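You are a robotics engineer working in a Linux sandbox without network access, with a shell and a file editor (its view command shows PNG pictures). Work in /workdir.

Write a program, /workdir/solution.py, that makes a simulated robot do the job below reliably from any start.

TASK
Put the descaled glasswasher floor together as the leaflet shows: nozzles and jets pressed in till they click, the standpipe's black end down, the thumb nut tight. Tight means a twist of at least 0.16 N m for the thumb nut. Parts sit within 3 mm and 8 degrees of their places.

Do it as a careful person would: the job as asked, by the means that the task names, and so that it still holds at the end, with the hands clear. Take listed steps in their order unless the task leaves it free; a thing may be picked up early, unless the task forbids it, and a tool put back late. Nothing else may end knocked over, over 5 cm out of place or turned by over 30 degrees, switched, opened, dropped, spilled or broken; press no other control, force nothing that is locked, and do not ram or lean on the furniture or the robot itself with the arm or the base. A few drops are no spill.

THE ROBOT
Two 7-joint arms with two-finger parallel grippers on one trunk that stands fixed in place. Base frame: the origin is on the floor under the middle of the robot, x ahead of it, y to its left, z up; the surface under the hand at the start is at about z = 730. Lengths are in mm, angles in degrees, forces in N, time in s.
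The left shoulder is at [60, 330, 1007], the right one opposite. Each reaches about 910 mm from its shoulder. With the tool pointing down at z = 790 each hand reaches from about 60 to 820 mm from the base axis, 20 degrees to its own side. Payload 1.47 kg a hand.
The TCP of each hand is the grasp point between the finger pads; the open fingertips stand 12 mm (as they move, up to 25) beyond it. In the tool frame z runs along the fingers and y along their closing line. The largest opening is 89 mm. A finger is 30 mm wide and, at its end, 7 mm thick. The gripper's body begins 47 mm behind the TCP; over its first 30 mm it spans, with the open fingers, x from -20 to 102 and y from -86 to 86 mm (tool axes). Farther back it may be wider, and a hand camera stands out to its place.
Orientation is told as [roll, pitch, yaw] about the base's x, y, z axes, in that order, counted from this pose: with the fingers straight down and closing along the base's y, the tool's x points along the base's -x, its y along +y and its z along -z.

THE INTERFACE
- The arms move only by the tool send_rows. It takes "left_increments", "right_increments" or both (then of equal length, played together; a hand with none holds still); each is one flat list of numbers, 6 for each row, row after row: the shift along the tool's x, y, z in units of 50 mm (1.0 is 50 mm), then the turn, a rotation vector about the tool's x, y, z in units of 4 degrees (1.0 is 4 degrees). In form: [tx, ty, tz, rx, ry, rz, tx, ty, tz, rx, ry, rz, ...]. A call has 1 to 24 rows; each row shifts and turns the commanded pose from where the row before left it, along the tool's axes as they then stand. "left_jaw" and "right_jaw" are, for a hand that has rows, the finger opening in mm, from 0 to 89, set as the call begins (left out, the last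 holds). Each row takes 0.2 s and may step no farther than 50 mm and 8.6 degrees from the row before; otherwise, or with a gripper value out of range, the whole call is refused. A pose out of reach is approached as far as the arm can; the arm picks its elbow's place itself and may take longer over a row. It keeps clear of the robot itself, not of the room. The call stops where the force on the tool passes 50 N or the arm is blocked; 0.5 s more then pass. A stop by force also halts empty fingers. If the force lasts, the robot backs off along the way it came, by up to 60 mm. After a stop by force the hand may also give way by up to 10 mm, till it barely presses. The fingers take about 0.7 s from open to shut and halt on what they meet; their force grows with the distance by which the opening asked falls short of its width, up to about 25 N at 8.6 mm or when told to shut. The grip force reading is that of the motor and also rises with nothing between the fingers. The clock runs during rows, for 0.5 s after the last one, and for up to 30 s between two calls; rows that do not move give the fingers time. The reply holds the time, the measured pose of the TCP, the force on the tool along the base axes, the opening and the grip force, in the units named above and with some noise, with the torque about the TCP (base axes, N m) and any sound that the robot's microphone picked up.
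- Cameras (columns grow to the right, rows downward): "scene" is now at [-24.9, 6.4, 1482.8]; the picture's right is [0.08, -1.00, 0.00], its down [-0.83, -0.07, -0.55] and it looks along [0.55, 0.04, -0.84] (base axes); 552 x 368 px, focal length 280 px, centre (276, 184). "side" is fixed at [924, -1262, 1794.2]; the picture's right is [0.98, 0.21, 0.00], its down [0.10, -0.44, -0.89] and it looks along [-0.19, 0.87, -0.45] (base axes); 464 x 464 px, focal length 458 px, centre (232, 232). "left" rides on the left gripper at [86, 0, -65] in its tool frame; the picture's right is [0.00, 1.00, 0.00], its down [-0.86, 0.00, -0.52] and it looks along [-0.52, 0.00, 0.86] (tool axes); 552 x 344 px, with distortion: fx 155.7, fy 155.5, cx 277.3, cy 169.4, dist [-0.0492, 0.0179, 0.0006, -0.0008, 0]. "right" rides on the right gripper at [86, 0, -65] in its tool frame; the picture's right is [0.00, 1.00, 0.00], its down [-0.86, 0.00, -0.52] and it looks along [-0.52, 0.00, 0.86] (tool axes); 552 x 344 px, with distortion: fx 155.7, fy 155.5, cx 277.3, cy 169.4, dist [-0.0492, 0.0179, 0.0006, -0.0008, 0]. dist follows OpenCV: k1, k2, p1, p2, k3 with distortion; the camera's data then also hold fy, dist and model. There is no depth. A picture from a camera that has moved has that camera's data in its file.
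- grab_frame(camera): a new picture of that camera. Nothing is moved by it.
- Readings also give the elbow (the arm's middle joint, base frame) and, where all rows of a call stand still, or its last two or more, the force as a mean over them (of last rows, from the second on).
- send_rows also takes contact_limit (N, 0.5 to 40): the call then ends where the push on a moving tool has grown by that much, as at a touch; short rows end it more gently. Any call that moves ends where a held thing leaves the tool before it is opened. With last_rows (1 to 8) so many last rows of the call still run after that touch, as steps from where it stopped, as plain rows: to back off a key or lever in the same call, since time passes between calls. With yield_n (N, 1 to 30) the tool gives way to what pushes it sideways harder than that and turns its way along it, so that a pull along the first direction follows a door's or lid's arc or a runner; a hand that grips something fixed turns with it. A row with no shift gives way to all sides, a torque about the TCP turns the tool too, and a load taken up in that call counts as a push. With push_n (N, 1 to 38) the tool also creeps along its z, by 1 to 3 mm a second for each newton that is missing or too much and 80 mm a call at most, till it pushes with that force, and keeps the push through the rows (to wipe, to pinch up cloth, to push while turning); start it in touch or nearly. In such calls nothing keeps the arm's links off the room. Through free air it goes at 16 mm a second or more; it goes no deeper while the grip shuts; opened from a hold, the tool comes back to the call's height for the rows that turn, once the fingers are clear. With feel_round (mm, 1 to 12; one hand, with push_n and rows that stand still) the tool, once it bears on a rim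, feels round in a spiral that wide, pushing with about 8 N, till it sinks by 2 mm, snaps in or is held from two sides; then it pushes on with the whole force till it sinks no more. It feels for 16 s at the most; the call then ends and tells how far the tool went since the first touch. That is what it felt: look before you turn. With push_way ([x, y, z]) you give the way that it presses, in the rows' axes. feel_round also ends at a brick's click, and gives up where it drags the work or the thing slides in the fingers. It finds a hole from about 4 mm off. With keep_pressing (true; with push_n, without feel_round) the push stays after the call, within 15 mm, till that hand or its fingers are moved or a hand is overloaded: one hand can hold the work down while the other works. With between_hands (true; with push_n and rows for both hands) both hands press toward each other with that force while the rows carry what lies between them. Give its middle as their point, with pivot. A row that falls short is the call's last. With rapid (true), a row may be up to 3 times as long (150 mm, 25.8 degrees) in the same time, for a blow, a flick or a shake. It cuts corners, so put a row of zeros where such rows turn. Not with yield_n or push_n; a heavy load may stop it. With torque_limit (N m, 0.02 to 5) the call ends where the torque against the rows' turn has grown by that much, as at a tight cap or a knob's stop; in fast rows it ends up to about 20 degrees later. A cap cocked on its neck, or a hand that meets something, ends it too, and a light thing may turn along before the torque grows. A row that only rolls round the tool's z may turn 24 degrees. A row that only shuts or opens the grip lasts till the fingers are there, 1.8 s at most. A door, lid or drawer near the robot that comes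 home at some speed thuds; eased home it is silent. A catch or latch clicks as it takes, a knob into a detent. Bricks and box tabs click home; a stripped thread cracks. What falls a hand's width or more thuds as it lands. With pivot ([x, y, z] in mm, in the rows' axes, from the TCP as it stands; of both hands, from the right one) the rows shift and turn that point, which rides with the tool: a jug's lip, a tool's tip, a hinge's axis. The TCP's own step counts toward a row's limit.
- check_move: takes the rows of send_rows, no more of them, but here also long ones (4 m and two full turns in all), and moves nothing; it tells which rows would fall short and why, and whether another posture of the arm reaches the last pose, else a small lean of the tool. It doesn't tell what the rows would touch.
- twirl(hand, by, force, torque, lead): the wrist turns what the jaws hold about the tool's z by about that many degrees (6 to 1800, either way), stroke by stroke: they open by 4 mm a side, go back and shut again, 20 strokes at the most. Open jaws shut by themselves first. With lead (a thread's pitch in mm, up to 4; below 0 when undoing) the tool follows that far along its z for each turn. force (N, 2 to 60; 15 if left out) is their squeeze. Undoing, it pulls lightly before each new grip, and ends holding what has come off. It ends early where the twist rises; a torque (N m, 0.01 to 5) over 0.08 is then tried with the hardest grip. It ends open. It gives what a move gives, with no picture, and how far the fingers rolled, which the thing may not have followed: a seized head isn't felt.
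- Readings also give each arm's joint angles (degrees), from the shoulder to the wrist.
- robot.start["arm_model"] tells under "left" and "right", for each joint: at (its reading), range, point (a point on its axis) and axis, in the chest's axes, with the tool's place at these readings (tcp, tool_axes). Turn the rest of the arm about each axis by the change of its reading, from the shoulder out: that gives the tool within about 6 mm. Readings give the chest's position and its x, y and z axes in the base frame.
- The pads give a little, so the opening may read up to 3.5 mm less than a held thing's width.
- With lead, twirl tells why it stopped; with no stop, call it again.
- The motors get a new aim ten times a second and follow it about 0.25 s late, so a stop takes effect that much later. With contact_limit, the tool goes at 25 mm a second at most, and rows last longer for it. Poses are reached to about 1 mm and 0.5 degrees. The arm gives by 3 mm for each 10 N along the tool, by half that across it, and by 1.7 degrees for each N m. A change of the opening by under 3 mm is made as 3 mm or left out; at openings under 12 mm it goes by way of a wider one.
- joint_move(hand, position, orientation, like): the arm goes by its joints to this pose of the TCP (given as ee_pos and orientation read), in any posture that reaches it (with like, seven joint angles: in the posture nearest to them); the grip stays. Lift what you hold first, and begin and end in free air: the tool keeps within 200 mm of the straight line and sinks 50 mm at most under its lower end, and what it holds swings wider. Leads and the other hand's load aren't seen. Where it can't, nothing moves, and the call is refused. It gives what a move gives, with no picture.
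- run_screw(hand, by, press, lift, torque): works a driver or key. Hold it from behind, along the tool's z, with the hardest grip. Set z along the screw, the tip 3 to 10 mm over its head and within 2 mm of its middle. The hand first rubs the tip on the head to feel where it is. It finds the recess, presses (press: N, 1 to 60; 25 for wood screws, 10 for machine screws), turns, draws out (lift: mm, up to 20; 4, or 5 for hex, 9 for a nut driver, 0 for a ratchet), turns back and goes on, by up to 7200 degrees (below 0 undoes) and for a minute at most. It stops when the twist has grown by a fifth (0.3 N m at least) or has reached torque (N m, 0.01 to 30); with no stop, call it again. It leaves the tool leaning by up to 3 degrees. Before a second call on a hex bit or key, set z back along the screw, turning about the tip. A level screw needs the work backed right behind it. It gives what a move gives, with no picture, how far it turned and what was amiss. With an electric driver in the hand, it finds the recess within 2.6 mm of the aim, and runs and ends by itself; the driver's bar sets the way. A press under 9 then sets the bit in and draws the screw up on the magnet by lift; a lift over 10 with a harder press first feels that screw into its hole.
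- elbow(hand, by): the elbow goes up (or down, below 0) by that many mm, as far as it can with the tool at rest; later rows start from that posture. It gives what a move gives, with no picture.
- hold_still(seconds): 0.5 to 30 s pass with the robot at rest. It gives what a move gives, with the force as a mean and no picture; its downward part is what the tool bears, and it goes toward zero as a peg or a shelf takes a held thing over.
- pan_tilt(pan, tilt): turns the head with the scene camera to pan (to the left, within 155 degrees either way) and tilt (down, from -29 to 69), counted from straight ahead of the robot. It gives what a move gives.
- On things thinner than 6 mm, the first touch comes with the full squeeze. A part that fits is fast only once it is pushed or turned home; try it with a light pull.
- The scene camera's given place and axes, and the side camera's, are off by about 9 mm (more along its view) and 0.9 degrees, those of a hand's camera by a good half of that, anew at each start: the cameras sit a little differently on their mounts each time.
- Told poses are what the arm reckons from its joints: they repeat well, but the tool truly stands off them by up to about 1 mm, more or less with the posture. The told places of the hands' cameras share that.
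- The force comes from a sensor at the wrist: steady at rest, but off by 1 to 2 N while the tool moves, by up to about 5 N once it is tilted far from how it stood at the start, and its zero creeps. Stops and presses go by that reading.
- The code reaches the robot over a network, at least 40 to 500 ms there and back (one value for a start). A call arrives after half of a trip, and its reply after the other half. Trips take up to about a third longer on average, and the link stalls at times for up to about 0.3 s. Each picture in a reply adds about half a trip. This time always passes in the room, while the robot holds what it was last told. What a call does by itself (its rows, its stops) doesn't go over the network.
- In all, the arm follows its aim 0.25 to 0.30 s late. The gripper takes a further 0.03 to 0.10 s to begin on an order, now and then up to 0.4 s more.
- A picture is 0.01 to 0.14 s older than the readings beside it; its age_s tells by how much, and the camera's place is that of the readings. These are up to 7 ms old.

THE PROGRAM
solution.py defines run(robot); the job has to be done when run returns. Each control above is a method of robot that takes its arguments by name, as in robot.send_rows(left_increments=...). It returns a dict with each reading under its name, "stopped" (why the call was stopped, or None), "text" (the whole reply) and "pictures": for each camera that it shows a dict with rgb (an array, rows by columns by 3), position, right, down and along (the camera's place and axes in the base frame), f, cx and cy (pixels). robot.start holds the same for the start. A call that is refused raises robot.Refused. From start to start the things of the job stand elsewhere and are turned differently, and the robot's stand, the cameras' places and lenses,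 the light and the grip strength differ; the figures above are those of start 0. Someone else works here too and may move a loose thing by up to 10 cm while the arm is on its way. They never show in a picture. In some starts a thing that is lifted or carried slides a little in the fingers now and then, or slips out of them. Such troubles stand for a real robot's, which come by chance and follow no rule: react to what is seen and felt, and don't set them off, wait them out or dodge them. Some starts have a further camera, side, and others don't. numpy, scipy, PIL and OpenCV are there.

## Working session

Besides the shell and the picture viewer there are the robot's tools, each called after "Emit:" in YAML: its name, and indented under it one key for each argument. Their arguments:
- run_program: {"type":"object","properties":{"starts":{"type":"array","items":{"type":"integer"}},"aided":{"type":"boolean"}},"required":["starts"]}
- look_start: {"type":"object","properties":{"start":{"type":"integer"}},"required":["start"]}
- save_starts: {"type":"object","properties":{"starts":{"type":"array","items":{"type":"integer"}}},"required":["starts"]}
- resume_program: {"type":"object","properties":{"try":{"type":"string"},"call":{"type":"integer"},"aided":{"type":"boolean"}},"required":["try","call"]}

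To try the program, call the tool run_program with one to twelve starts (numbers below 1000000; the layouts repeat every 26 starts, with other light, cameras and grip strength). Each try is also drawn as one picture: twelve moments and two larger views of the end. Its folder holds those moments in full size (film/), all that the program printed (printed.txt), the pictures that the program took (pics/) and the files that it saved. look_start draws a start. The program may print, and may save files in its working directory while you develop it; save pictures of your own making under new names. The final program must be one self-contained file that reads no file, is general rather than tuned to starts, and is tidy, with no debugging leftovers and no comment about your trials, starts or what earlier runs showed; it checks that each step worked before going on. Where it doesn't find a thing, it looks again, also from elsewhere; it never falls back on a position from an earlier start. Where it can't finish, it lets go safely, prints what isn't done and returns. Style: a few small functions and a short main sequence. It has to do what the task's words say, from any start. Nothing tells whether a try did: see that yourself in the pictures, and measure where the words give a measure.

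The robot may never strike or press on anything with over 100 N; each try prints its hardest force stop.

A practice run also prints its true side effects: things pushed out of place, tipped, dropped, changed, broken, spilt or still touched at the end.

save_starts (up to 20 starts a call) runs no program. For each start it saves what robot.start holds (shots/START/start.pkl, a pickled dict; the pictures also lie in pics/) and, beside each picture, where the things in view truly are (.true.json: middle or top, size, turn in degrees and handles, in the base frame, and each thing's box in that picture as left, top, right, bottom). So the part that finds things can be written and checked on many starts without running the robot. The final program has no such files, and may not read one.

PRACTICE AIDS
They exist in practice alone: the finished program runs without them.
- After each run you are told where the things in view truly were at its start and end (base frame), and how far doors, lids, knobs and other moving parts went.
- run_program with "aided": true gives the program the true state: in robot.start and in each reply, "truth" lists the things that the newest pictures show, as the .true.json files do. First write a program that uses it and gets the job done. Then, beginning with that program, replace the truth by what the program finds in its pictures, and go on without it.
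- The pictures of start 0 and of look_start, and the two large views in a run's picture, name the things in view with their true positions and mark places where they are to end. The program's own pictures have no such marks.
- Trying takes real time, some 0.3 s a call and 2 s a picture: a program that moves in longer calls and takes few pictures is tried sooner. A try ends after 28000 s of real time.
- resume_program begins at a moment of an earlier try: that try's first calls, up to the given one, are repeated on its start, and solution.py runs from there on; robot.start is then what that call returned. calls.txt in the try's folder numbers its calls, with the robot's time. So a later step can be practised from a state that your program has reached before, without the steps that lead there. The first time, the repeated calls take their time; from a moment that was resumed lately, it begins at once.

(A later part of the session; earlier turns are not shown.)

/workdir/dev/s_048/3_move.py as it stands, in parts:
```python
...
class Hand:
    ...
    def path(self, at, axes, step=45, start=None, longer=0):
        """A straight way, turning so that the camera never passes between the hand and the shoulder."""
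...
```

Emit:
run_program:
  starts: [113,114,115,116,117,118,119,120,121,122,123,124]

```text
start 113: the program ran to its end; ended at 1463 s after 864 calls; force stops 0; side effects: none; picture: runs/048_start113/film.png
truly, at the start (base frame, mm): glasswasher floor middle [692.0, -94.0, 799.0], turned 0.0 degrees; filter cup middle [494.0, -194.0, 750.0], turned -175.0 degrees; strainer lid middle [621.0, -302.0, 741.0], turned -78.0 degrees; filter cup middle [810.0, -307.0, 750.0], turned -116.0 degrees; strainer lid middle [525.0, -475.0, 741.0], turned -163.0 degrees; standpipe middle [595.0, -392.0, 759.0], turned -45.0 degrees; bearing bush middle [657.0, -391.0, 737.0], turned -165.0 degrees; wash arm middle [663.0, 107.0, 739.0], turned -174.0 degrees; spacer middle [545.0, -274.0, 737.0], turned 29.0 degrees; rinse arm middle [665.0, 233.0, 738.0], turned 0.0 degrees; thrust washer middle [691.0, -292.0, 734.0], turned 117.0 degrees; wash nozzle middle [665.0, 509.0, 740.0], turned -129.0 degrees; wash nozzle middle [622.0, 187.0, 740.0], turned 4.0 degrees; rinse jet middle [488.0, 359.0, 737.0], turned 13.0 degrees; rinse jet middle [655.0, 460.0, 737.0], turned -168.0 degrees; thumb nut middle [605.0, -496.0, 738.0], turned -155.0 degrees
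truly, at the end (base frame, mm): glasswasher floor middle [692.0, -94.0, 799.0], turned 0.0 degrees; filter cup middle [591.0, -179.0, 757.0], turned -177.0 degrees; strainer lid middle [791.0, -179.0, 781.0], turned -33.0 degrees; filter cup middle [791.0, -179.0, 757.0], turned -173.0 degrees; strainer lid middle [591.0, -179.0, 781.0], turned -133.0 degrees; standpipe middle [782.0, -10.0, 766.0], turned -61.0 degrees; bearing bush middle [691.0, -94.0, 792.0], turned -154.0 degrees; wash arm middle [692.0, -94.0, 809.0], turned -180.0 degrees; spacer middle [691.0, -94.0, 825.0], turned -11.0 degrees; rinse arm middle [691.0, -95.0, 840.0], turned -89.0 degrees; thrust washer middle [691.0, -95.0, 853.0], turned 120.0 degrees; wash nozzle middle [577.0, -94.0, 816.0], turned -131.0 degrees; rinse jet middle [692.0, -150.0, 847.0], turned 101.0 degrees; thumb nut middle [692.0, -94.0, 866.0], turned -120.0 degrees; nozzle holder middle [660.0, 335.0, 737.0], turned -90.0 degrees; player front shell middle [525.0, 746.0, 737.0], turned 0.0 degrees
Trying again: the filter cup is not where it was
Trying again: the nozzle is not where it was

start 114: the program ran to its end; ended at 1474 s after 863 calls; force stops 0; side effects: none; picture: runs/048_start114/film.png
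truly, at the start (base frame, mm): glasswasher floor middle [654.0, -41.0, 799.0], turned -90.0 degrees; filter cup middle [524.0, -371.0, 750.0], turned 86.0 degrees; strainer lid middle [488.0, -495.0, 741.0], turned 166.0 degrees; filter cup middle [795.0, -397.0, 750.0], turned -98.0 degrees; strainer lid middle [539.0, -252.0, 741.0], turned 0.0 degrees; standpipe middle [682.0, -285.0, 759.0], turned -158.0 degrees; bearing bush middle [571.0, -452.0, 737.0], turned 3.0 degrees; wash arm middle [631.0, 154.0, 739.0], turned 3.0 degrees; spacer middle [437.0, -213.0, 737.0], turned -49.0 degrees; rinse arm middle [579.0, 236.0, 738.0], turned -1.0 degrees; thrust washer middle [740.0, -286.0, 734.0], turned 152.0 degrees; wash nozzle middle [498.0, 461.0, 740.0], turned 37.0 degrees; wash nozzle middle [446.0, 402.0, 740.0], turned -64.0 degrees; wash nozzle middle [702.0, 418.0, 740.0], turned -104.0 degrees; rinse jet middle [637.0, 431.0, 737.0], turned 112.0 degrees; rinse jet middle [462.0, 166.0, 737.0], turned -171.0 degrees
truly, at the end (base frame, mm): glasswasher floor middle [654.0, -41.0, 799.0], turned -90.0 degrees; filter cup middle [570.0, -141.0, 757.0], turned 100.0 degrees; strainer lid middle [568.0, 58.0, 781.0], turned -149.0 degrees; filter cup middle [568.0, 59.0, 757.0], turned -55.0 degrees; strainer lid middle [570.0, -141.0, 781.0], turned 0.0 degrees; standpipe middle [739.0, -130.0, 766.0], turned -144.0 degrees; bearing bush middle [653.0, -41.0, 792.0], turned 45.0 degrees; wash arm middle [654.0, -41.0, 809.0], turned -91.0 degrees; spacer middle [654.0, -41.0, 825.0], turned -52.0 degrees; rinse arm middle [654.0, -42.0, 840.0], turned -1.0 degrees; thrust washer middle [654.0, -41.0, 853.0], turned 152.0 degrees; wash nozzle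 middle [652.0, -156.0, 816.0], turned 132.0 degrees; wash nozzle middle [653.0, -101.0, 816.0], turned -19.0 degrees; wash nozzle middle [655.0, 19.0, 816.0], turned -152.0 degrees; rinse jet middle [766.0, -43.0, 847.0], turned 176.0 degrees; rinse jet middle [542.0, -41.0, 847.0], turned -178.0 degrees
Trying again: the strainer lid is not where it was

start 115: the program ran to its end; ended at 1422 s after 796 calls; force stops 0; side effects: none; picture: runs/048_start115/film.png
truly, at the start (base frame, mm): glasswasher floor middle [615.0, -100.0, 799.0], turned -90.0 degrees; filter cup middle [465.0, -355.0, 750.0], turned -69.0 degrees; strainer lid middle [687.0, -520.0, 741.0], turned 143.0 degrees; filter cup middle [562.0, -358.0, 750.0], turned 23.0 degrees; strainer lid middle [785.0, -353.0, 741.0], turned 2.0 degrees; standpipe middle [530.0, -487.0, 759.0], turned 178.0 degrees; bearing bush middle [695.0, -324.0, 737.0], turned -175.0 degrees; wash arm middle [594.0, 109.0, 739.0], turned 5.0 degrees; spacer middle [423.0, -191.0, 737.0], turned -119.0 degrees; rinse arm middle [714.0, 182.0, 738.0], turned 0.0 degrees; thrust washer middle [586.0, -421.0, 734.0], turned -94.0 degrees; wash nozzle middle [553.0, 374.0, 739.0], turned -3.0 degrees; wash nozzle middle [555.0, 195.0, 740.0], turned -159.0 degrees; wash nozzle middle [487.0, 366.0, 740.0], turned -91.0 degrees; rinse jet middle [457.0, 193.0, 737.0], turned 48.0 degrees; thumb nut middle [644.0, -332.0, 738.0], turned -5.0 degrees
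truly, at the end (base frame, mm): glasswasher floor middle [615.0, -100.0, 799.0], turned -90.0 degrees; filter cup middle [530.0, 0.0, 757.0], turned -44.0 degrees; strainer lid middle [530.0, -199.0, 781.0], turned 173.0 degrees; filter cup middle [530.0, -200.0, 757.0], turned 38.0 degrees; strainer lid middle [530.0, 0.0, 781.0], turned 19.0 degrees; standpipe middle [700.0, -190.0, 766.0], turned -152.0 degrees; bearing bush middle [615.0, -101.0, 792.0], turned -154.0 degrees; wash arm middle [614.0, -100.0, 809.0], turned 90.0 degrees; spacer middle [615.0, -101.0, 825.0], turned -116.0 degrees; rinse arm middle [615.0, -101.0, 840.0], turned 0.0 degrees; thrust washer middle [616.0, -100.0, 853.0], turned -78.0 degrees; wash nozzle middle [614.0, -215.0, 816.0], turned 45.0 degrees; wash nozzle middle [614.0, -160.0, 816.0], turned -115.0 degrees; wash nozzle middle [615.0, -40.0, 816.0], turned -137.0 degrees; rinse jet middle [727.0, -101.0, 847.0], turned -170.0 degrees; rinse jet middle [560.0, -100.0, 847.0], turned 176.0 degrees

start 116: the program ran to its end; ended at 1300 s after 764 calls; force stops 0; side effects: none; picture: runs/048_start116/film.png
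truly, at the start (base frame, mm): glasswasher floor middle [558.0, 61.0, 799.0], turned -87.0 degrees; filter cup middle [480.0, -205.0, 750.0], turned -58.0 degrees; strainer lid middle [574.0, -191.0, 741.0], turned -88.0 degrees; filter cup middle [533.0, -350.0, 750.0], turned 161.0 degrees; strainer lid middle [443.0, -389.0, 741.0], turned -4.0 degrees; standpipe middle [421.0, -292.0, 759.0], turned -126.0 degrees; bearing bush middle [682.0, -274.0, 737.0], turned -105.0 degrees; wash arm middle [555.0, 265.0, 739.0], turned 2.0 degrees; spacer middle [813.0, -377.0, 737.0], turned 171.0 degrees; rinse arm middle [543.0, 355.0, 738.0], turned 1.0 degrees; thrust washer middle [401.0, -199.0, 734.0], turned -105.0 degrees; wash nozzle middle [739.0, 496.0, 740.0], turned 112.0 degrees; wash nozzle middle [372.0, 380.0, 740.0], turned 89.0 degrees; wash nozzle middle [722.0, 439.0, 740.0], turned 34.0 degrees; wash nozzle middle [769.0, 439.0, 740.0], turned 142.0 degrees; rinse jet middle [580.0, 526.0, 737.0], turned 63.0 degrees
truly, at the end (base frame, mm): glasswasher floor middle [558.0, 60.0, 799.0], turned -87.0 degrees; filter cup middle [479.0, -44.0, 757.0], turned -43.0 degrees; strainer lid middle [480.0, -44.0, 781.0], turned -73.0 degrees; filter cup middle [467.0, 156.0, 757.0], turned -152.0 degrees; strainer lid middle [468.0, 156.0, 781.0], turned 56.0 degrees; standpipe middle [649.0, -24.0, 766.0], turned -96.0 degrees; bearing bush middle [558.0, 60.0, 792.0], turned -62.0 degrees; wash arm middle [557.0, 61.0, 809.0], turned -85.0 degrees; rinse arm middle [558.0, 61.0, 840.0], turned 3.0 degrees; wash nozzle middle [566.0, -54.0, 816.0], turned 103.0 degrees; wash nozzle middle [562.0, 1.0, 816.0], turned 95.0 degrees; wash nozzle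 middle [553.0, 121.0, 816.0], turned 133.0 degrees; rinse jet middle [446.0, 54.0, 847.0], turned -168.0 degrees; rinse jet middle [613.0, 64.0, 847.0], turned -177.0 degrees; rinse jet middle [503.0, 58.0, 847.0], turned -178.0 degrees; rinse jet middle [670.0, 68.0, 847.0], turned 179.0 degrees

start 117: the program ran to its end; ended at 1404 s after 798 calls; force stops 0; side effects: none; picture: runs/048_start117/film.png
truly, at the start (base frame, mm): glasswasher floor middle [583.0, -165.0, 799.0], turned -87.0 degrees; filter cup middle [482.0, -604.0, 750.0], turned -165.0 degrees; strainer lid middle [506.0, -497.0, 741.0], turned -28.0 degrees; filter cup middle [681.0, -394.0, 750.0], turned -93.0 degrees; strainer lid middle [597.0, -552.0, 741.0], turned -45.0 degrees; standpipe middle [846.0, -570.0, 759.0], turned -77.0 degrees; bearing bush middle [757.0, -375.0, 737.0], turned -123.0 degrees; wash arm middle [583.0, 56.0, 739.0], turned -9.0 degrees; spacer middle [582.0, -448.0, 737.0], turned 76.0 degrees; rinse arm middle [615.0, 133.0, 738.0], turned 0.0 degrees; thrust washer middle [600.0, -365.0, 734.0], turned 162.0 degrees; wash nozzle middle [475.0, 208.0, 740.0], turned 15.0 degrees; wash nozzle middle [463.0, 293.0, 740.0], turned 113.0 degrees; wash nozzle middle [432.0, 197.0, 740.0], turned -58.0 degrees; wash nozzle middle [824.0, 62.0, 740.0], turned 142.0 degrees; rinse jet middle [734.0, 339.0, 737.0], turned -153.0 degrees
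truly, at the end (base frame, mm): glasswasher floor middle [583.0, -165.0, 799.0], turned -87.0 degrees; strainer lid middle [493.0, -69.0, 781.0], turned 18.0 degrees; filter cup middle [503.0, -268.0, 757.0], turned -78.0 degrees; strainer lid middle [503.0, -269.0, 781.0], turned -14.0 degrees; standpipe middle [673.0, -251.0, 766.0], turned 14.0 degrees; bearing bush middle [583.0, -165.0, 792.0], turned -107.0 degrees; wash arm middle [583.0, -165.0, 809.0], turned 91.0 degrees; spacer middle [583.0, -165.0, 825.0], turned 112.0 degrees; rinse arm middle [583.0, -165.0, 840.0], turned 1.0 degrees; thrust washer middle [583.0, -165.0, 853.0], turned -135.0 degrees; wash nozzle middle [584.0, -225.0, 816.0], turned 16.0 degrees; wash nozzle middle [585.0, -280.0, 816.0], turned -101.0 degrees; wash nozzle middle [581.0, -105.0, 816.0], turned 156.0 degrees; rinse jet middle [528.0, -165.0, 847.0], turned -176.0 degrees; rinse jet middle [471.0, -166.0, 847.0], turned -178.0 degrees; rinse jet middle [638.0, -164.0, 847.0], turned -173.0 degrees

start 118: the program ran to its end; ended at 1716 s after 815 calls; force stops 0; side effects: none; picture: runs/048_start118/film.png
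truly, at the start (base frame, mm): glasswasher floor middle [557.0, 58.0, 799.0], turned 171.0 degrees; filter cup middle [682.0, -175.0, 750.0], turned -41.0 degrees; strainer lid middle [516.0, -159.0, 741.0], turned -7.0 degrees; filter cup middle [427.0, -189.0, 750.0], turned -61.0 degrees; strainer lid middle [465.0, -307.0, 741.0], turned 137.0 degrees; standpipe middle [337.0, -300.0, 759.0], turned -63.0 degrees; bearing bush middle [439.0, -396.0, 737.0], turned -148.0 degrees; wash arm middle [337.0, 83.0, 739.0], turned -87.0 degrees; spacer middle [704.0, -329.0, 737.0], turned 53.0 degrees; rinse arm middle [416.0, 280.0, 738.0], turned -2.0 degrees; thrust washer middle [530.0, -234.0, 734.0], turned 111.0 degrees; wash nozzle middle [593.0, 252.0, 740.0], turned -158.0 degrees; wash nozzle middle [314.0, 329.0, 740.0], turned 28.0 degrees; wash nozzle middle [573.0, 338.0, 740.0], turned -76.0 degrees; wash nozzle middle [424.0, 342.0, 740.0], turned -137.0 degrees; rinse jet middle [615.0, 386.0, 737.0], turned 129.0 degrees
truly, at the end (base frame, mm): glasswasher floor middle [557.0, 58.0, 799.0], turned 171.0 degrees; filter cup middle [669.0, 127.0, 757.0], turned -12.0 degrees; strainer lid middle [471.0, 158.0, 781.0], turned 23.0 degrees; filter cup middle [472.0, 158.0, 757.0], turned -31.0 degrees; strainer lid middle [670.0, 126.0, 781.0], turned 56.0 degrees; standpipe middle [455.0, -11.0, 766.0], turned -19.0 degrees; bearing bush middle [557.0, 58.0, 792.0], turned -91.0 degrees; wash arm middle [557.0, 58.0, 809.0], turned -11.0 degrees; spacer middle [557.0, 58.0, 825.0], turned 95.0 degrees; rinse arm middle [556.0, 58.0, 840.0], turned -99.0 degrees; thrust washer middle [557.0, 58.0, 853.0], turned 127.0 degrees; wash nozzle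 middle [670.0, 37.0, 816.0], turned -63.0 degrees; wash nozzle middle [616.0, 47.0, 816.0], turned -25.0 degrees; wash nozzle middle [444.0, 79.0, 816.0], turned 3.0 degrees; wash nozzle middle [498.0, 69.0, 816.0], turned -58.0 degrees; rinse jet middle [565.0, 112.0, 847.0], turned 103.0 degrees
Trying again: the fingers missed the strainer lid

start 119: the program ran to its end; ended at 1397 s after 792 calls; force stops 0; side effects: none; picture: runs/048_start119/film.png
truly, at the start (base frame, mm): glasswasher floor middle [662.0, -72.0, 799.0], turned -177.0 degrees; filter cup middle [822.0, -388.0, 750.0], turned -37.0 degrees; strainer lid middle [492.0, -375.0, 741.0], turned 92.0 degrees; filter cup middle [641.0, -270.0, 750.0], turned -26.0 degrees; strainer lid middle [572.0, -366.0, 741.0], turned -87.0 degrees; standpipe middle [650.0, -368.0, 759.0], turned 65.0 degrees; bearing bush middle [654.0, -470.0, 737.0], turned -53.0 degrees; wash arm middle [628.0, 144.0, 739.0], turned 3.0 degrees; spacer middle [764.0, -282.0, 737.0], turned 68.0 degrees; rinse arm middle [587.0, 247.0, 738.0], turned -174.0 degrees; thrust washer middle [561.0, -459.0, 734.0], turned -50.0 degrees; wash nozzle middle [611.0, 442.0, 740.0], turned 109.0 degrees; wash nozzle middle [440.0, 162.0, 740.0], turned 154.0 degrees; wash nozzle middle [569.0, 421.0, 740.0], turned -96.0 degrees; wash nozzle middle [510.0, 458.0, 740.0], turned 24.0 degrees; rinse jet middle [439.0, -96.0, 737.0], turned -137.0 degrees
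truly, at the end (base frame, mm): glasswasher floor middle [661.0, -72.0, 799.0], turned -177.0 degrees; filter cup middle [757.0, 19.0, 757.0], turned 10.0 degrees; strainer lid middle [757.0, 19.0, 781.0], turned -178.0 degrees; filter cup middle [556.0, 7.0, 757.0], turned -14.0 degrees; strainer lid middle [557.0, 7.0, 781.0], turned -57.0 degrees; standpipe middle [577.0, -162.0, 766.0], turned 81.0 degrees; bearing bush middle [661.0, -72.0, 792.0], turned -33.0 degrees; wash arm middle [661.0, -71.0, 809.0], turned 4.0 degrees; spacer middle [661.0, -72.0, 825.0], turned 93.0 degrees; rinse arm middle [662.0, -72.0, 840.0], turned 94.0 degrees; thrust washer middle [661.0, -72.0, 853.0], turned -36.0 degrees; wash nozzle middle [776.0, -64.0, 816.0], turned -24.0 degrees; wash nozzle middle [547.0, -79.0, 816.0], turned 25.0 degrees; wash nozzle middle [721.0, -68.0, 816.0], turned 115.0 degrees; wash nozzle middle [601.0, -75.0, 816.0], turned -31.0 degrees; rinse jet middle [666.0, -127.0, 847.0], turned 128.0 degrees

start 120: the program ran to its end; ended at 1397 s after 816 calls; force stops 0; side effects: none; picture: runs/048_start120/film.png
truly, at the start (base frame, mm): glasswasher floor middle [635.0, -82.0, 799.0], turned -91.0 degrees; filter cup middle [620.0, -400.0, 750.0], turned 176.0 degrees; strainer lid middle [540.0, -464.0, 741.0], turned 154.0 degrees; filter cup middle [713.0, -414.0, 750.0], turned -13.0 degrees; strainer lid middle [570.0, -562.0, 741.0], turned 79.0 degrees; standpipe middle [749.0, -523.0, 759.0], turned 143.0 degrees; bearing bush middle [783.0, -268.0, 737.0], turned 85.0 degrees; wash arm middle [674.0, 118.0, 739.0], turned 1.0 degrees; spacer middle [515.0, -338.0, 737.0], turned 41.0 degrees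; rinse arm middle [665.0, 183.0, 738.0], turned 0.0 degrees; thrust washer middle [836.0, -165.0, 734.0], turned 27.0 degrees; wash nozzle middle [864.0, 198.0, 740.0], turned -175.0 degrees; wash nozzle middle [654.0, 226.0, 740.0], turned 129.0 degrees; wash nozzle middle [491.0, 308.0, 740.0], turned -31.0 degrees; wash nozzle middle [792.0, 377.0, 740.0], turned 131.0 degrees; rinse jet middle [502.0, 129.0, 737.0], turned 136.0 degrees
truly, at the end (base frame, mm): glasswasher floor middle [634.0, -82.0, 799.0], turned -91.0 degrees; filter cup middle [548.0, -181.0, 757.0], turned -170.0 degrees; strainer lid middle [549.0, -181.0, 781.0], turned -176.0 degrees; filter cup middle [551.0, 19.0, 757.0], turned 16.0 degrees; strainer lid middle [550.0, 20.0, 781.0], turned 139.0 degrees; standpipe middle [718.0, -173.0, 766.0], turned 173.0 degrees; bearing bush middle [634.0, -82.0, 792.0], turned 157.0 degrees; wash arm middle [634.0, -82.0, 809.0], turned -93.0 degrees; spacer middle [634.0, -82.0, 825.0], turned 46.0 degrees; rinse arm middle [634.0, -82.0, 840.0], turned -1.0 degrees; thrust washer middle [634.0, -82.0, 853.0], turned 59.0 degrees; wash nozzle middle [632.0, -142.0, 816.0], turned -152.0 degrees; wash nozzle middle [629.0, -197.0, 816.0], turned -142.0 degrees; wash nozzle middle [637.0, -22.0, 816.0], turned -65.0 degrees; wash nozzle middle [639.0, 33.0, 816.0], turned 129.0 degrees; rinse jet middle [522.0, -80.0, 847.0], turned -174.0 degrees

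start 121: the program ran to its end; ended at 1575 s after 870 calls; force stops 0; side effects: none; picture: runs/048_start121/film.png
truly, at the start (base frame, mm): glasswasher floor middle [556.0, 8.0, 799.0], turned -87.0 degrees; filter cup middle [408.0, -264.0, 750.0], turned 98.0 degrees; strainer lid middle [615.0, -224.0, 741.0], turned -38.0 degrees; filter cup middle [696.0, -490.0, 750.0], turned 179.0 degrees; strainer lid middle [642.0, -375.0, 741.0], turned 70.0 degrees; standpipe middle [443.0, -447.0, 759.0], turned -31.0 degrees; bearing bush middle [557.0, -422.0, 737.0], turned 44.0 degrees; wash arm middle [534.0, 227.0, 739.0], turned 0.0 degrees; spacer middle [456.0, -191.0, 737.0], turned -6.0 degrees; rinse arm middle [594.0, 292.0, 738.0], turned 0.0 degrees; thrust washer middle [417.0, -359.0, 734.0], turned 55.0 degrees; wash nozzle middle [734.0, 379.0, 739.0], turned 80.0 degrees; wash nozzle middle [676.0, 460.0, 740.0], turned 59.0 degrees; wash nozzle middle [423.0, 389.0, 740.0], turned 84.0 degrees; wash nozzle middle [513.0, 490.0, 740.0], turned -20.0 degrees; rinse jet middle [385.0, 315.0, 737.0], turned -78.0 degrees
truly, at the end (base frame, mm): glasswasher floor middle [556.0, 8.0, 799.0], turned -87.0 degrees; filter cup middle [467.0, 104.0, 757.0], turned 132.0 degrees; strainer lid middle [475.0, -96.0, 781.0], turned -22.0 degrees; filter cup middle [476.0, -96.0, 757.0], turned -132.0 degrees; strainer lid middle [467.0, 104.0, 781.0], turned 82.0 degrees; standpipe middle [645.0, -78.0, 766.0], turned 15.0 degrees; bearing bush middle [555.0, 9.0, 792.0], turned 105.0 degrees; wash arm middle [555.0, 9.0, 809.0], turned -87.0 degrees; spacer middle [556.0, 9.0, 825.0], turned -34.0 degrees; rinse arm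 middle [556.0, 8.0, 840.0], turned 1.0 degrees; thrust washer middle [555.0, 8.0, 853.0], turned 55.0 degrees; wash nozzle middle [562.0, -106.0, 816.0], turned 176.0 degrees; wash nozzle middle [552.0, 69.0, 816.0], turned 31.0 degrees; wash nozzle middle [559.0, -51.0, 816.0], turned 87.0 degrees; rinse jet middle [668.0, 10.0, 847.0], turned -176.0 degrees; rinse jet middle [611.0, 9.0, 847.0], turned 155.0 degrees
Trying again: the filter cup is not where it was
Trying again: the strainer lid does not go down

start 122: the program ran to its end; ended at 1508 s after 789 calls; force stops 0; side effects: none; picture: runs/048_start122/film.png
truly, at the start (base frame, mm): glasswasher floor middle [538.0, -96.0, 799.0], turned -84.0 degrees; filter cup middle [581.0, -450.0, 750.0], turned 111.0 degrees; strainer lid middle [478.0, -329.0, 741.0], turned -2.0 degrees; filter cup middle [559.0, -567.0, 750.0], turned -141.0 degrees; strainer lid middle [699.0, -395.0, 741.0], turned 170.0 degrees; standpipe middle [456.0, -400.0, 759.0], turned -118.0 degrees; bearing bush middle [730.0, -324.0, 737.0], turned -151.0 degrees; wash arm middle [565.0, 107.0, 739.0], turned 0.0 degrees; spacer middle [470.0, -580.0, 737.0], turned 104.0 degrees; rinse arm middle [516.0, 172.0, 738.0], turned 3.0 degrees; thrust washer middle [379.0, -474.0, 734.0], turned -26.0 degrees; wash nozzle middle [597.0, 357.0, 740.0], turned -152.0 degrees; wash nozzle middle [541.0, 405.0, 740.0], turned -134.0 degrees; rinse jet middle [407.0, 234.0, 737.0], turned 116.0 degrees; rinse jet middle [456.0, 387.0, 737.0], turned 83.0 degrees; thumb nut middle [554.0, -298.0, 738.0], turned -156.0 degrees
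truly, at the end (base frame, mm): glasswasher floor middle [538.0, -96.0, 799.0], turned -84.0 degrees; filter cup middle [464.0, -204.0, 757.0], turned 141.0 degrees; strainer lid middle [464.0, -204.0, 781.0], turned 14.0 degrees; filter cup middle [443.0, -5.0, 757.0], turned -62.0 degrees; strainer lid middle [443.0, -6.0, 781.0], turned -141.0 degrees; standpipe middle [632.0, -176.0, 766.0], turned -89.0 degrees; bearing bush middle [538.0, -96.0, 792.0], turned -136.0 degrees; wash arm middle [538.0, -96.0, 809.0], turned 95.0 degrees; spacer middle [538.0, -96.0, 825.0], turned -162.0 degrees; rinse arm middle [539.0, -96.0, 840.0], turned 5.0 degrees; thrust washer middle [538.0, -96.0, 853.0], turned 19.0 degrees; wash nozzle middle [532.0, -36.0, 816.0], turned 81.0 degrees; wash nozzle middle [543.0, -156.0, 816.0], turned 154.0 degrees; wash nozzle middle [528.0, 19.0, 816.0], turned -146.0 degrees; wash nozzle middle [548.0, -210.0, 816.0], turned -17.0 degrees; rinse jet middle [484.0, -101.0, 847.0], turned -172.0 degrees
Trying again: the fingers missed the strainer lid

start 123: the program ran to its end; ended at 1560 s after 802 calls; force stops 0; side effects: none; picture: runs/048_start123/film.png
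truly, at the start (base frame, mm): glasswasher floor middle [600.0, -96.0, 799.0], turned -92.0 degrees; filter cup middle [826.0, -290.0, 750.0], turned 123.0 degrees; strainer lid middle [669.0, -303.0, 741.0], turned 88.0 degrees; filter cup middle [574.0, -347.0, 750.0], turned 14.0 degrees; strainer lid middle [712.0, -380.0, 741.0], turned 1.0 degrees; standpipe middle [603.0, -553.0, 759.0], turned -160.0 degrees; bearing bush middle [466.0, -297.0, 737.0], turned -41.0 degrees; wash arm middle [623.0, 108.0, 739.0], turned 4.0 degrees; spacer middle [622.0, -457.0, 737.0], turned -17.0 degrees; rinse arm middle [596.0, 177.0, 738.0], turned -2.0 degrees; thrust washer middle [500.0, -454.0, 734.0], turned -55.0 degrees; wash nozzle middle [508.0, 311.0, 740.0], turned -84.0 degrees; wash nozzle middle [689.0, 426.0, 740.0], turned 42.0 degrees; wash nozzle middle [448.0, 123.0, 740.0], turned 39.0 degrees; wash nozzle middle [458.0, 293.0, 740.0], turned 40.0 degrees; rinse jet middle [523.0, 367.0, 737.0], turned -132.0 degrees
truly, at the end (base frame, mm): glasswasher floor middle [600.0, -96.0, 799.0], turned -92.0 degrees; filter cup middle [517.0, 7.0, 757.0], turned -166.0 degrees; strainer lid middle [512.0, -193.0, 781.0], turned 99.0 degrees; filter cup middle [512.0, -193.0, 757.0], turned 29.0 degrees; strainer lid middle [517.0, 7.0, 781.0], turned 31.0 degrees; standpipe middle [682.0, -188.0, 766.0], turned -130.0 degrees; bearing bush middle [599.0, -95.0, 792.0], turned -15.0 degrees; wash arm middle [599.0, -95.0, 809.0], turned 88.0 degrees; spacer middle [600.0, -96.0, 825.0], turned 33.0 degrees; rinse arm middle [600.0, -96.0, 840.0], turned -2.0 degrees; thrust washer middle [600.0, -95.0, 853.0], turned -27.0 degrees; wash nozzle middle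 [602.0, -35.0, 816.0], turned -117.0 degrees; wash nozzle middle [604.0, 20.0, 816.0], turned 24.0 degrees; wash nozzle middle [595.0, -210.0, 816.0], turned -10.0 degrees; wash nozzle middle [597.0, -155.0, 816.0], turned 98.0 degrees; rinse jet middle [655.0, -98.0, 847.0], turned -173.0 degrees
Trying again: the strainer lid is not where it was

start 124: the program ran to its end; ended at 1547 s after 847 calls; force stops 0; side effects: none; picture: runs/048_start124/film.png
truly, at the start (base frame, mm): glasswasher floor middle [630.0, -101.0, 799.0], turned -89.0 degrees; filter cup middle [394.0, -191.0, 750.0], turned 48.0 degrees; strainer lid middle [414.0, -315.0, 741.0], turned -39.0 degrees; filter cup middle [590.0, -466.0, 750.0], turned -177.0 degrees; strainer lid middle [474.0, -521.0, 741.0], turned 16.0 degrees; standpipe middle [404.0, -433.0, 759.0], turned -162.0 degrees; bearing bush middle [494.0, -348.0, 737.0], turned 15.0 degrees; wash arm middle [563.0, 100.0, 739.0], turned -1.0 degrees; spacer middle [745.0, -305.0, 737.0], turned -121.0 degrees; rinse arm middle [715.0, 167.0, 738.0], turned 177.0 degrees; thrust washer middle [643.0, -606.0, 734.0], turned 69.0 degrees; wash nozzle middle [722.0, 253.0, 740.0], turned -49.0 degrees; wash nozzle middle [756.0, 115.0, 740.0], turned 37.0 degrees; wash nozzle middle [402.0, 246.0, 740.0], turned -3.0 degrees; wash nozzle middle [489.0, 187.0, 740.0], turned 118.0 degrees; rinse jet middle [402.0, -47.0, 737.0], turned 87.0 degrees
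truly, at the end (base frame, mm): glasswasher floor middle [630.0, -101.0, 799.0], turned -89.0 degrees; filter cup middle [543.0, -2.0, 757.0], turned 47.0 degrees; strainer lid middle [542.0, -1.0, 781.0], turned -9.0 degrees; filter cup middle [547.0, -202.0, 757.0], turned -148.0 degrees; strainer lid middle [547.0, -202.0, 781.0], turned 60.0 degrees; standpipe middle [716.0, -189.0, 766.0], turned -146.0 degrees; bearing bush middle [629.0, -101.0, 792.0], turned 30.0 degrees; wash arm middle [629.0, -101.0, 809.0], turned 89.0 degrees; spacer middle [630.0, -101.0, 825.0], turned -161.0 degrees; rinse arm middle [630.0, -101.0, 840.0], turned 180.0 degrees; thrust washer middle [629.0, -101.0, 853.0], turned 104.0 degrees; wash nozzle middle [630.0, -41.0, 816.0], turned 64.0 degrees; wash nozzle middle [629.0, -161.0, 816.0], turned -61.0 degrees; wash nozzle middle [628.0, -216.0, 816.0], turned 72.0 degrees; rinse jet middle [518.0, -100.0, 847.0], turned -175.0 degrees; rinse jet middle [575.0, -101.0, 847.0], turned 174.0 degrees
Trying again: the filter cup is not where it was
```

```bash
cd /workdir/dev; ls /workdir/runs/048_start113/film | tr '\n' ' '; cat > t50.py <<'E'
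import glob,os,sys,cv2,numpy as np
ims=[]
for d in sorted(glob.glob('/workdir/runs/%s_start*'%sys.argv[1])):
    P=sorted(glob.glob(d+'/pics/*_*.png'),key=lambda f:int(os.path.basename(f).split('_')[0]))
    im=cv2.imread(P[-1])[20:290,130:430]; im=cv2.resize(im,None,fx=1.35,fy=1.35,interpolation=cv2.INTER_CUBIC)
    cv2.putText(im,d[-3:],(4,20),0,0.7,(0,255,255),2); ims.append(im)
while len(ims)%4: ims.append(0*ims[0])
cv2.imwrite('/tmp/a.png',np.vstack([np.hstack(ims[i:i+4]) for i in range(0,len(ims),4)]))
E
python3 t50.py 048; for d in /workdir/runs/048_start*; do echo ${d: -3} $(grep -c twirl $d/calls.txt) $(grep twirl $d/calls.txt | tail -1 | cut -c1-100); done
```

```text
00_0s.png 01_45s.png 02_83s.png 03_168s.png 04_256s.png 05_353s.png 06_498s.png 07_686s.png 08_937s.png 09_1095s.png 10_1280s.png 11_1463s.png 113 3 853 1446.6 s twirl
114 3 851 1454.8 s twirl
115 3 784 1400.8 s twirl
116 3 753 1280.7 s twirl
117 3 787 1387.0 s twirl
118 3 804 1693.0 s twirl
119 3 781 1376.8 s twirl
120 3 805 1377.6 s twirl
121 3 859 1554.4 s twirl
122 3 778 1488.4 s twirl
123 3 791 1539.2 s twirl
124 3 835 1525.7 s twirl
```

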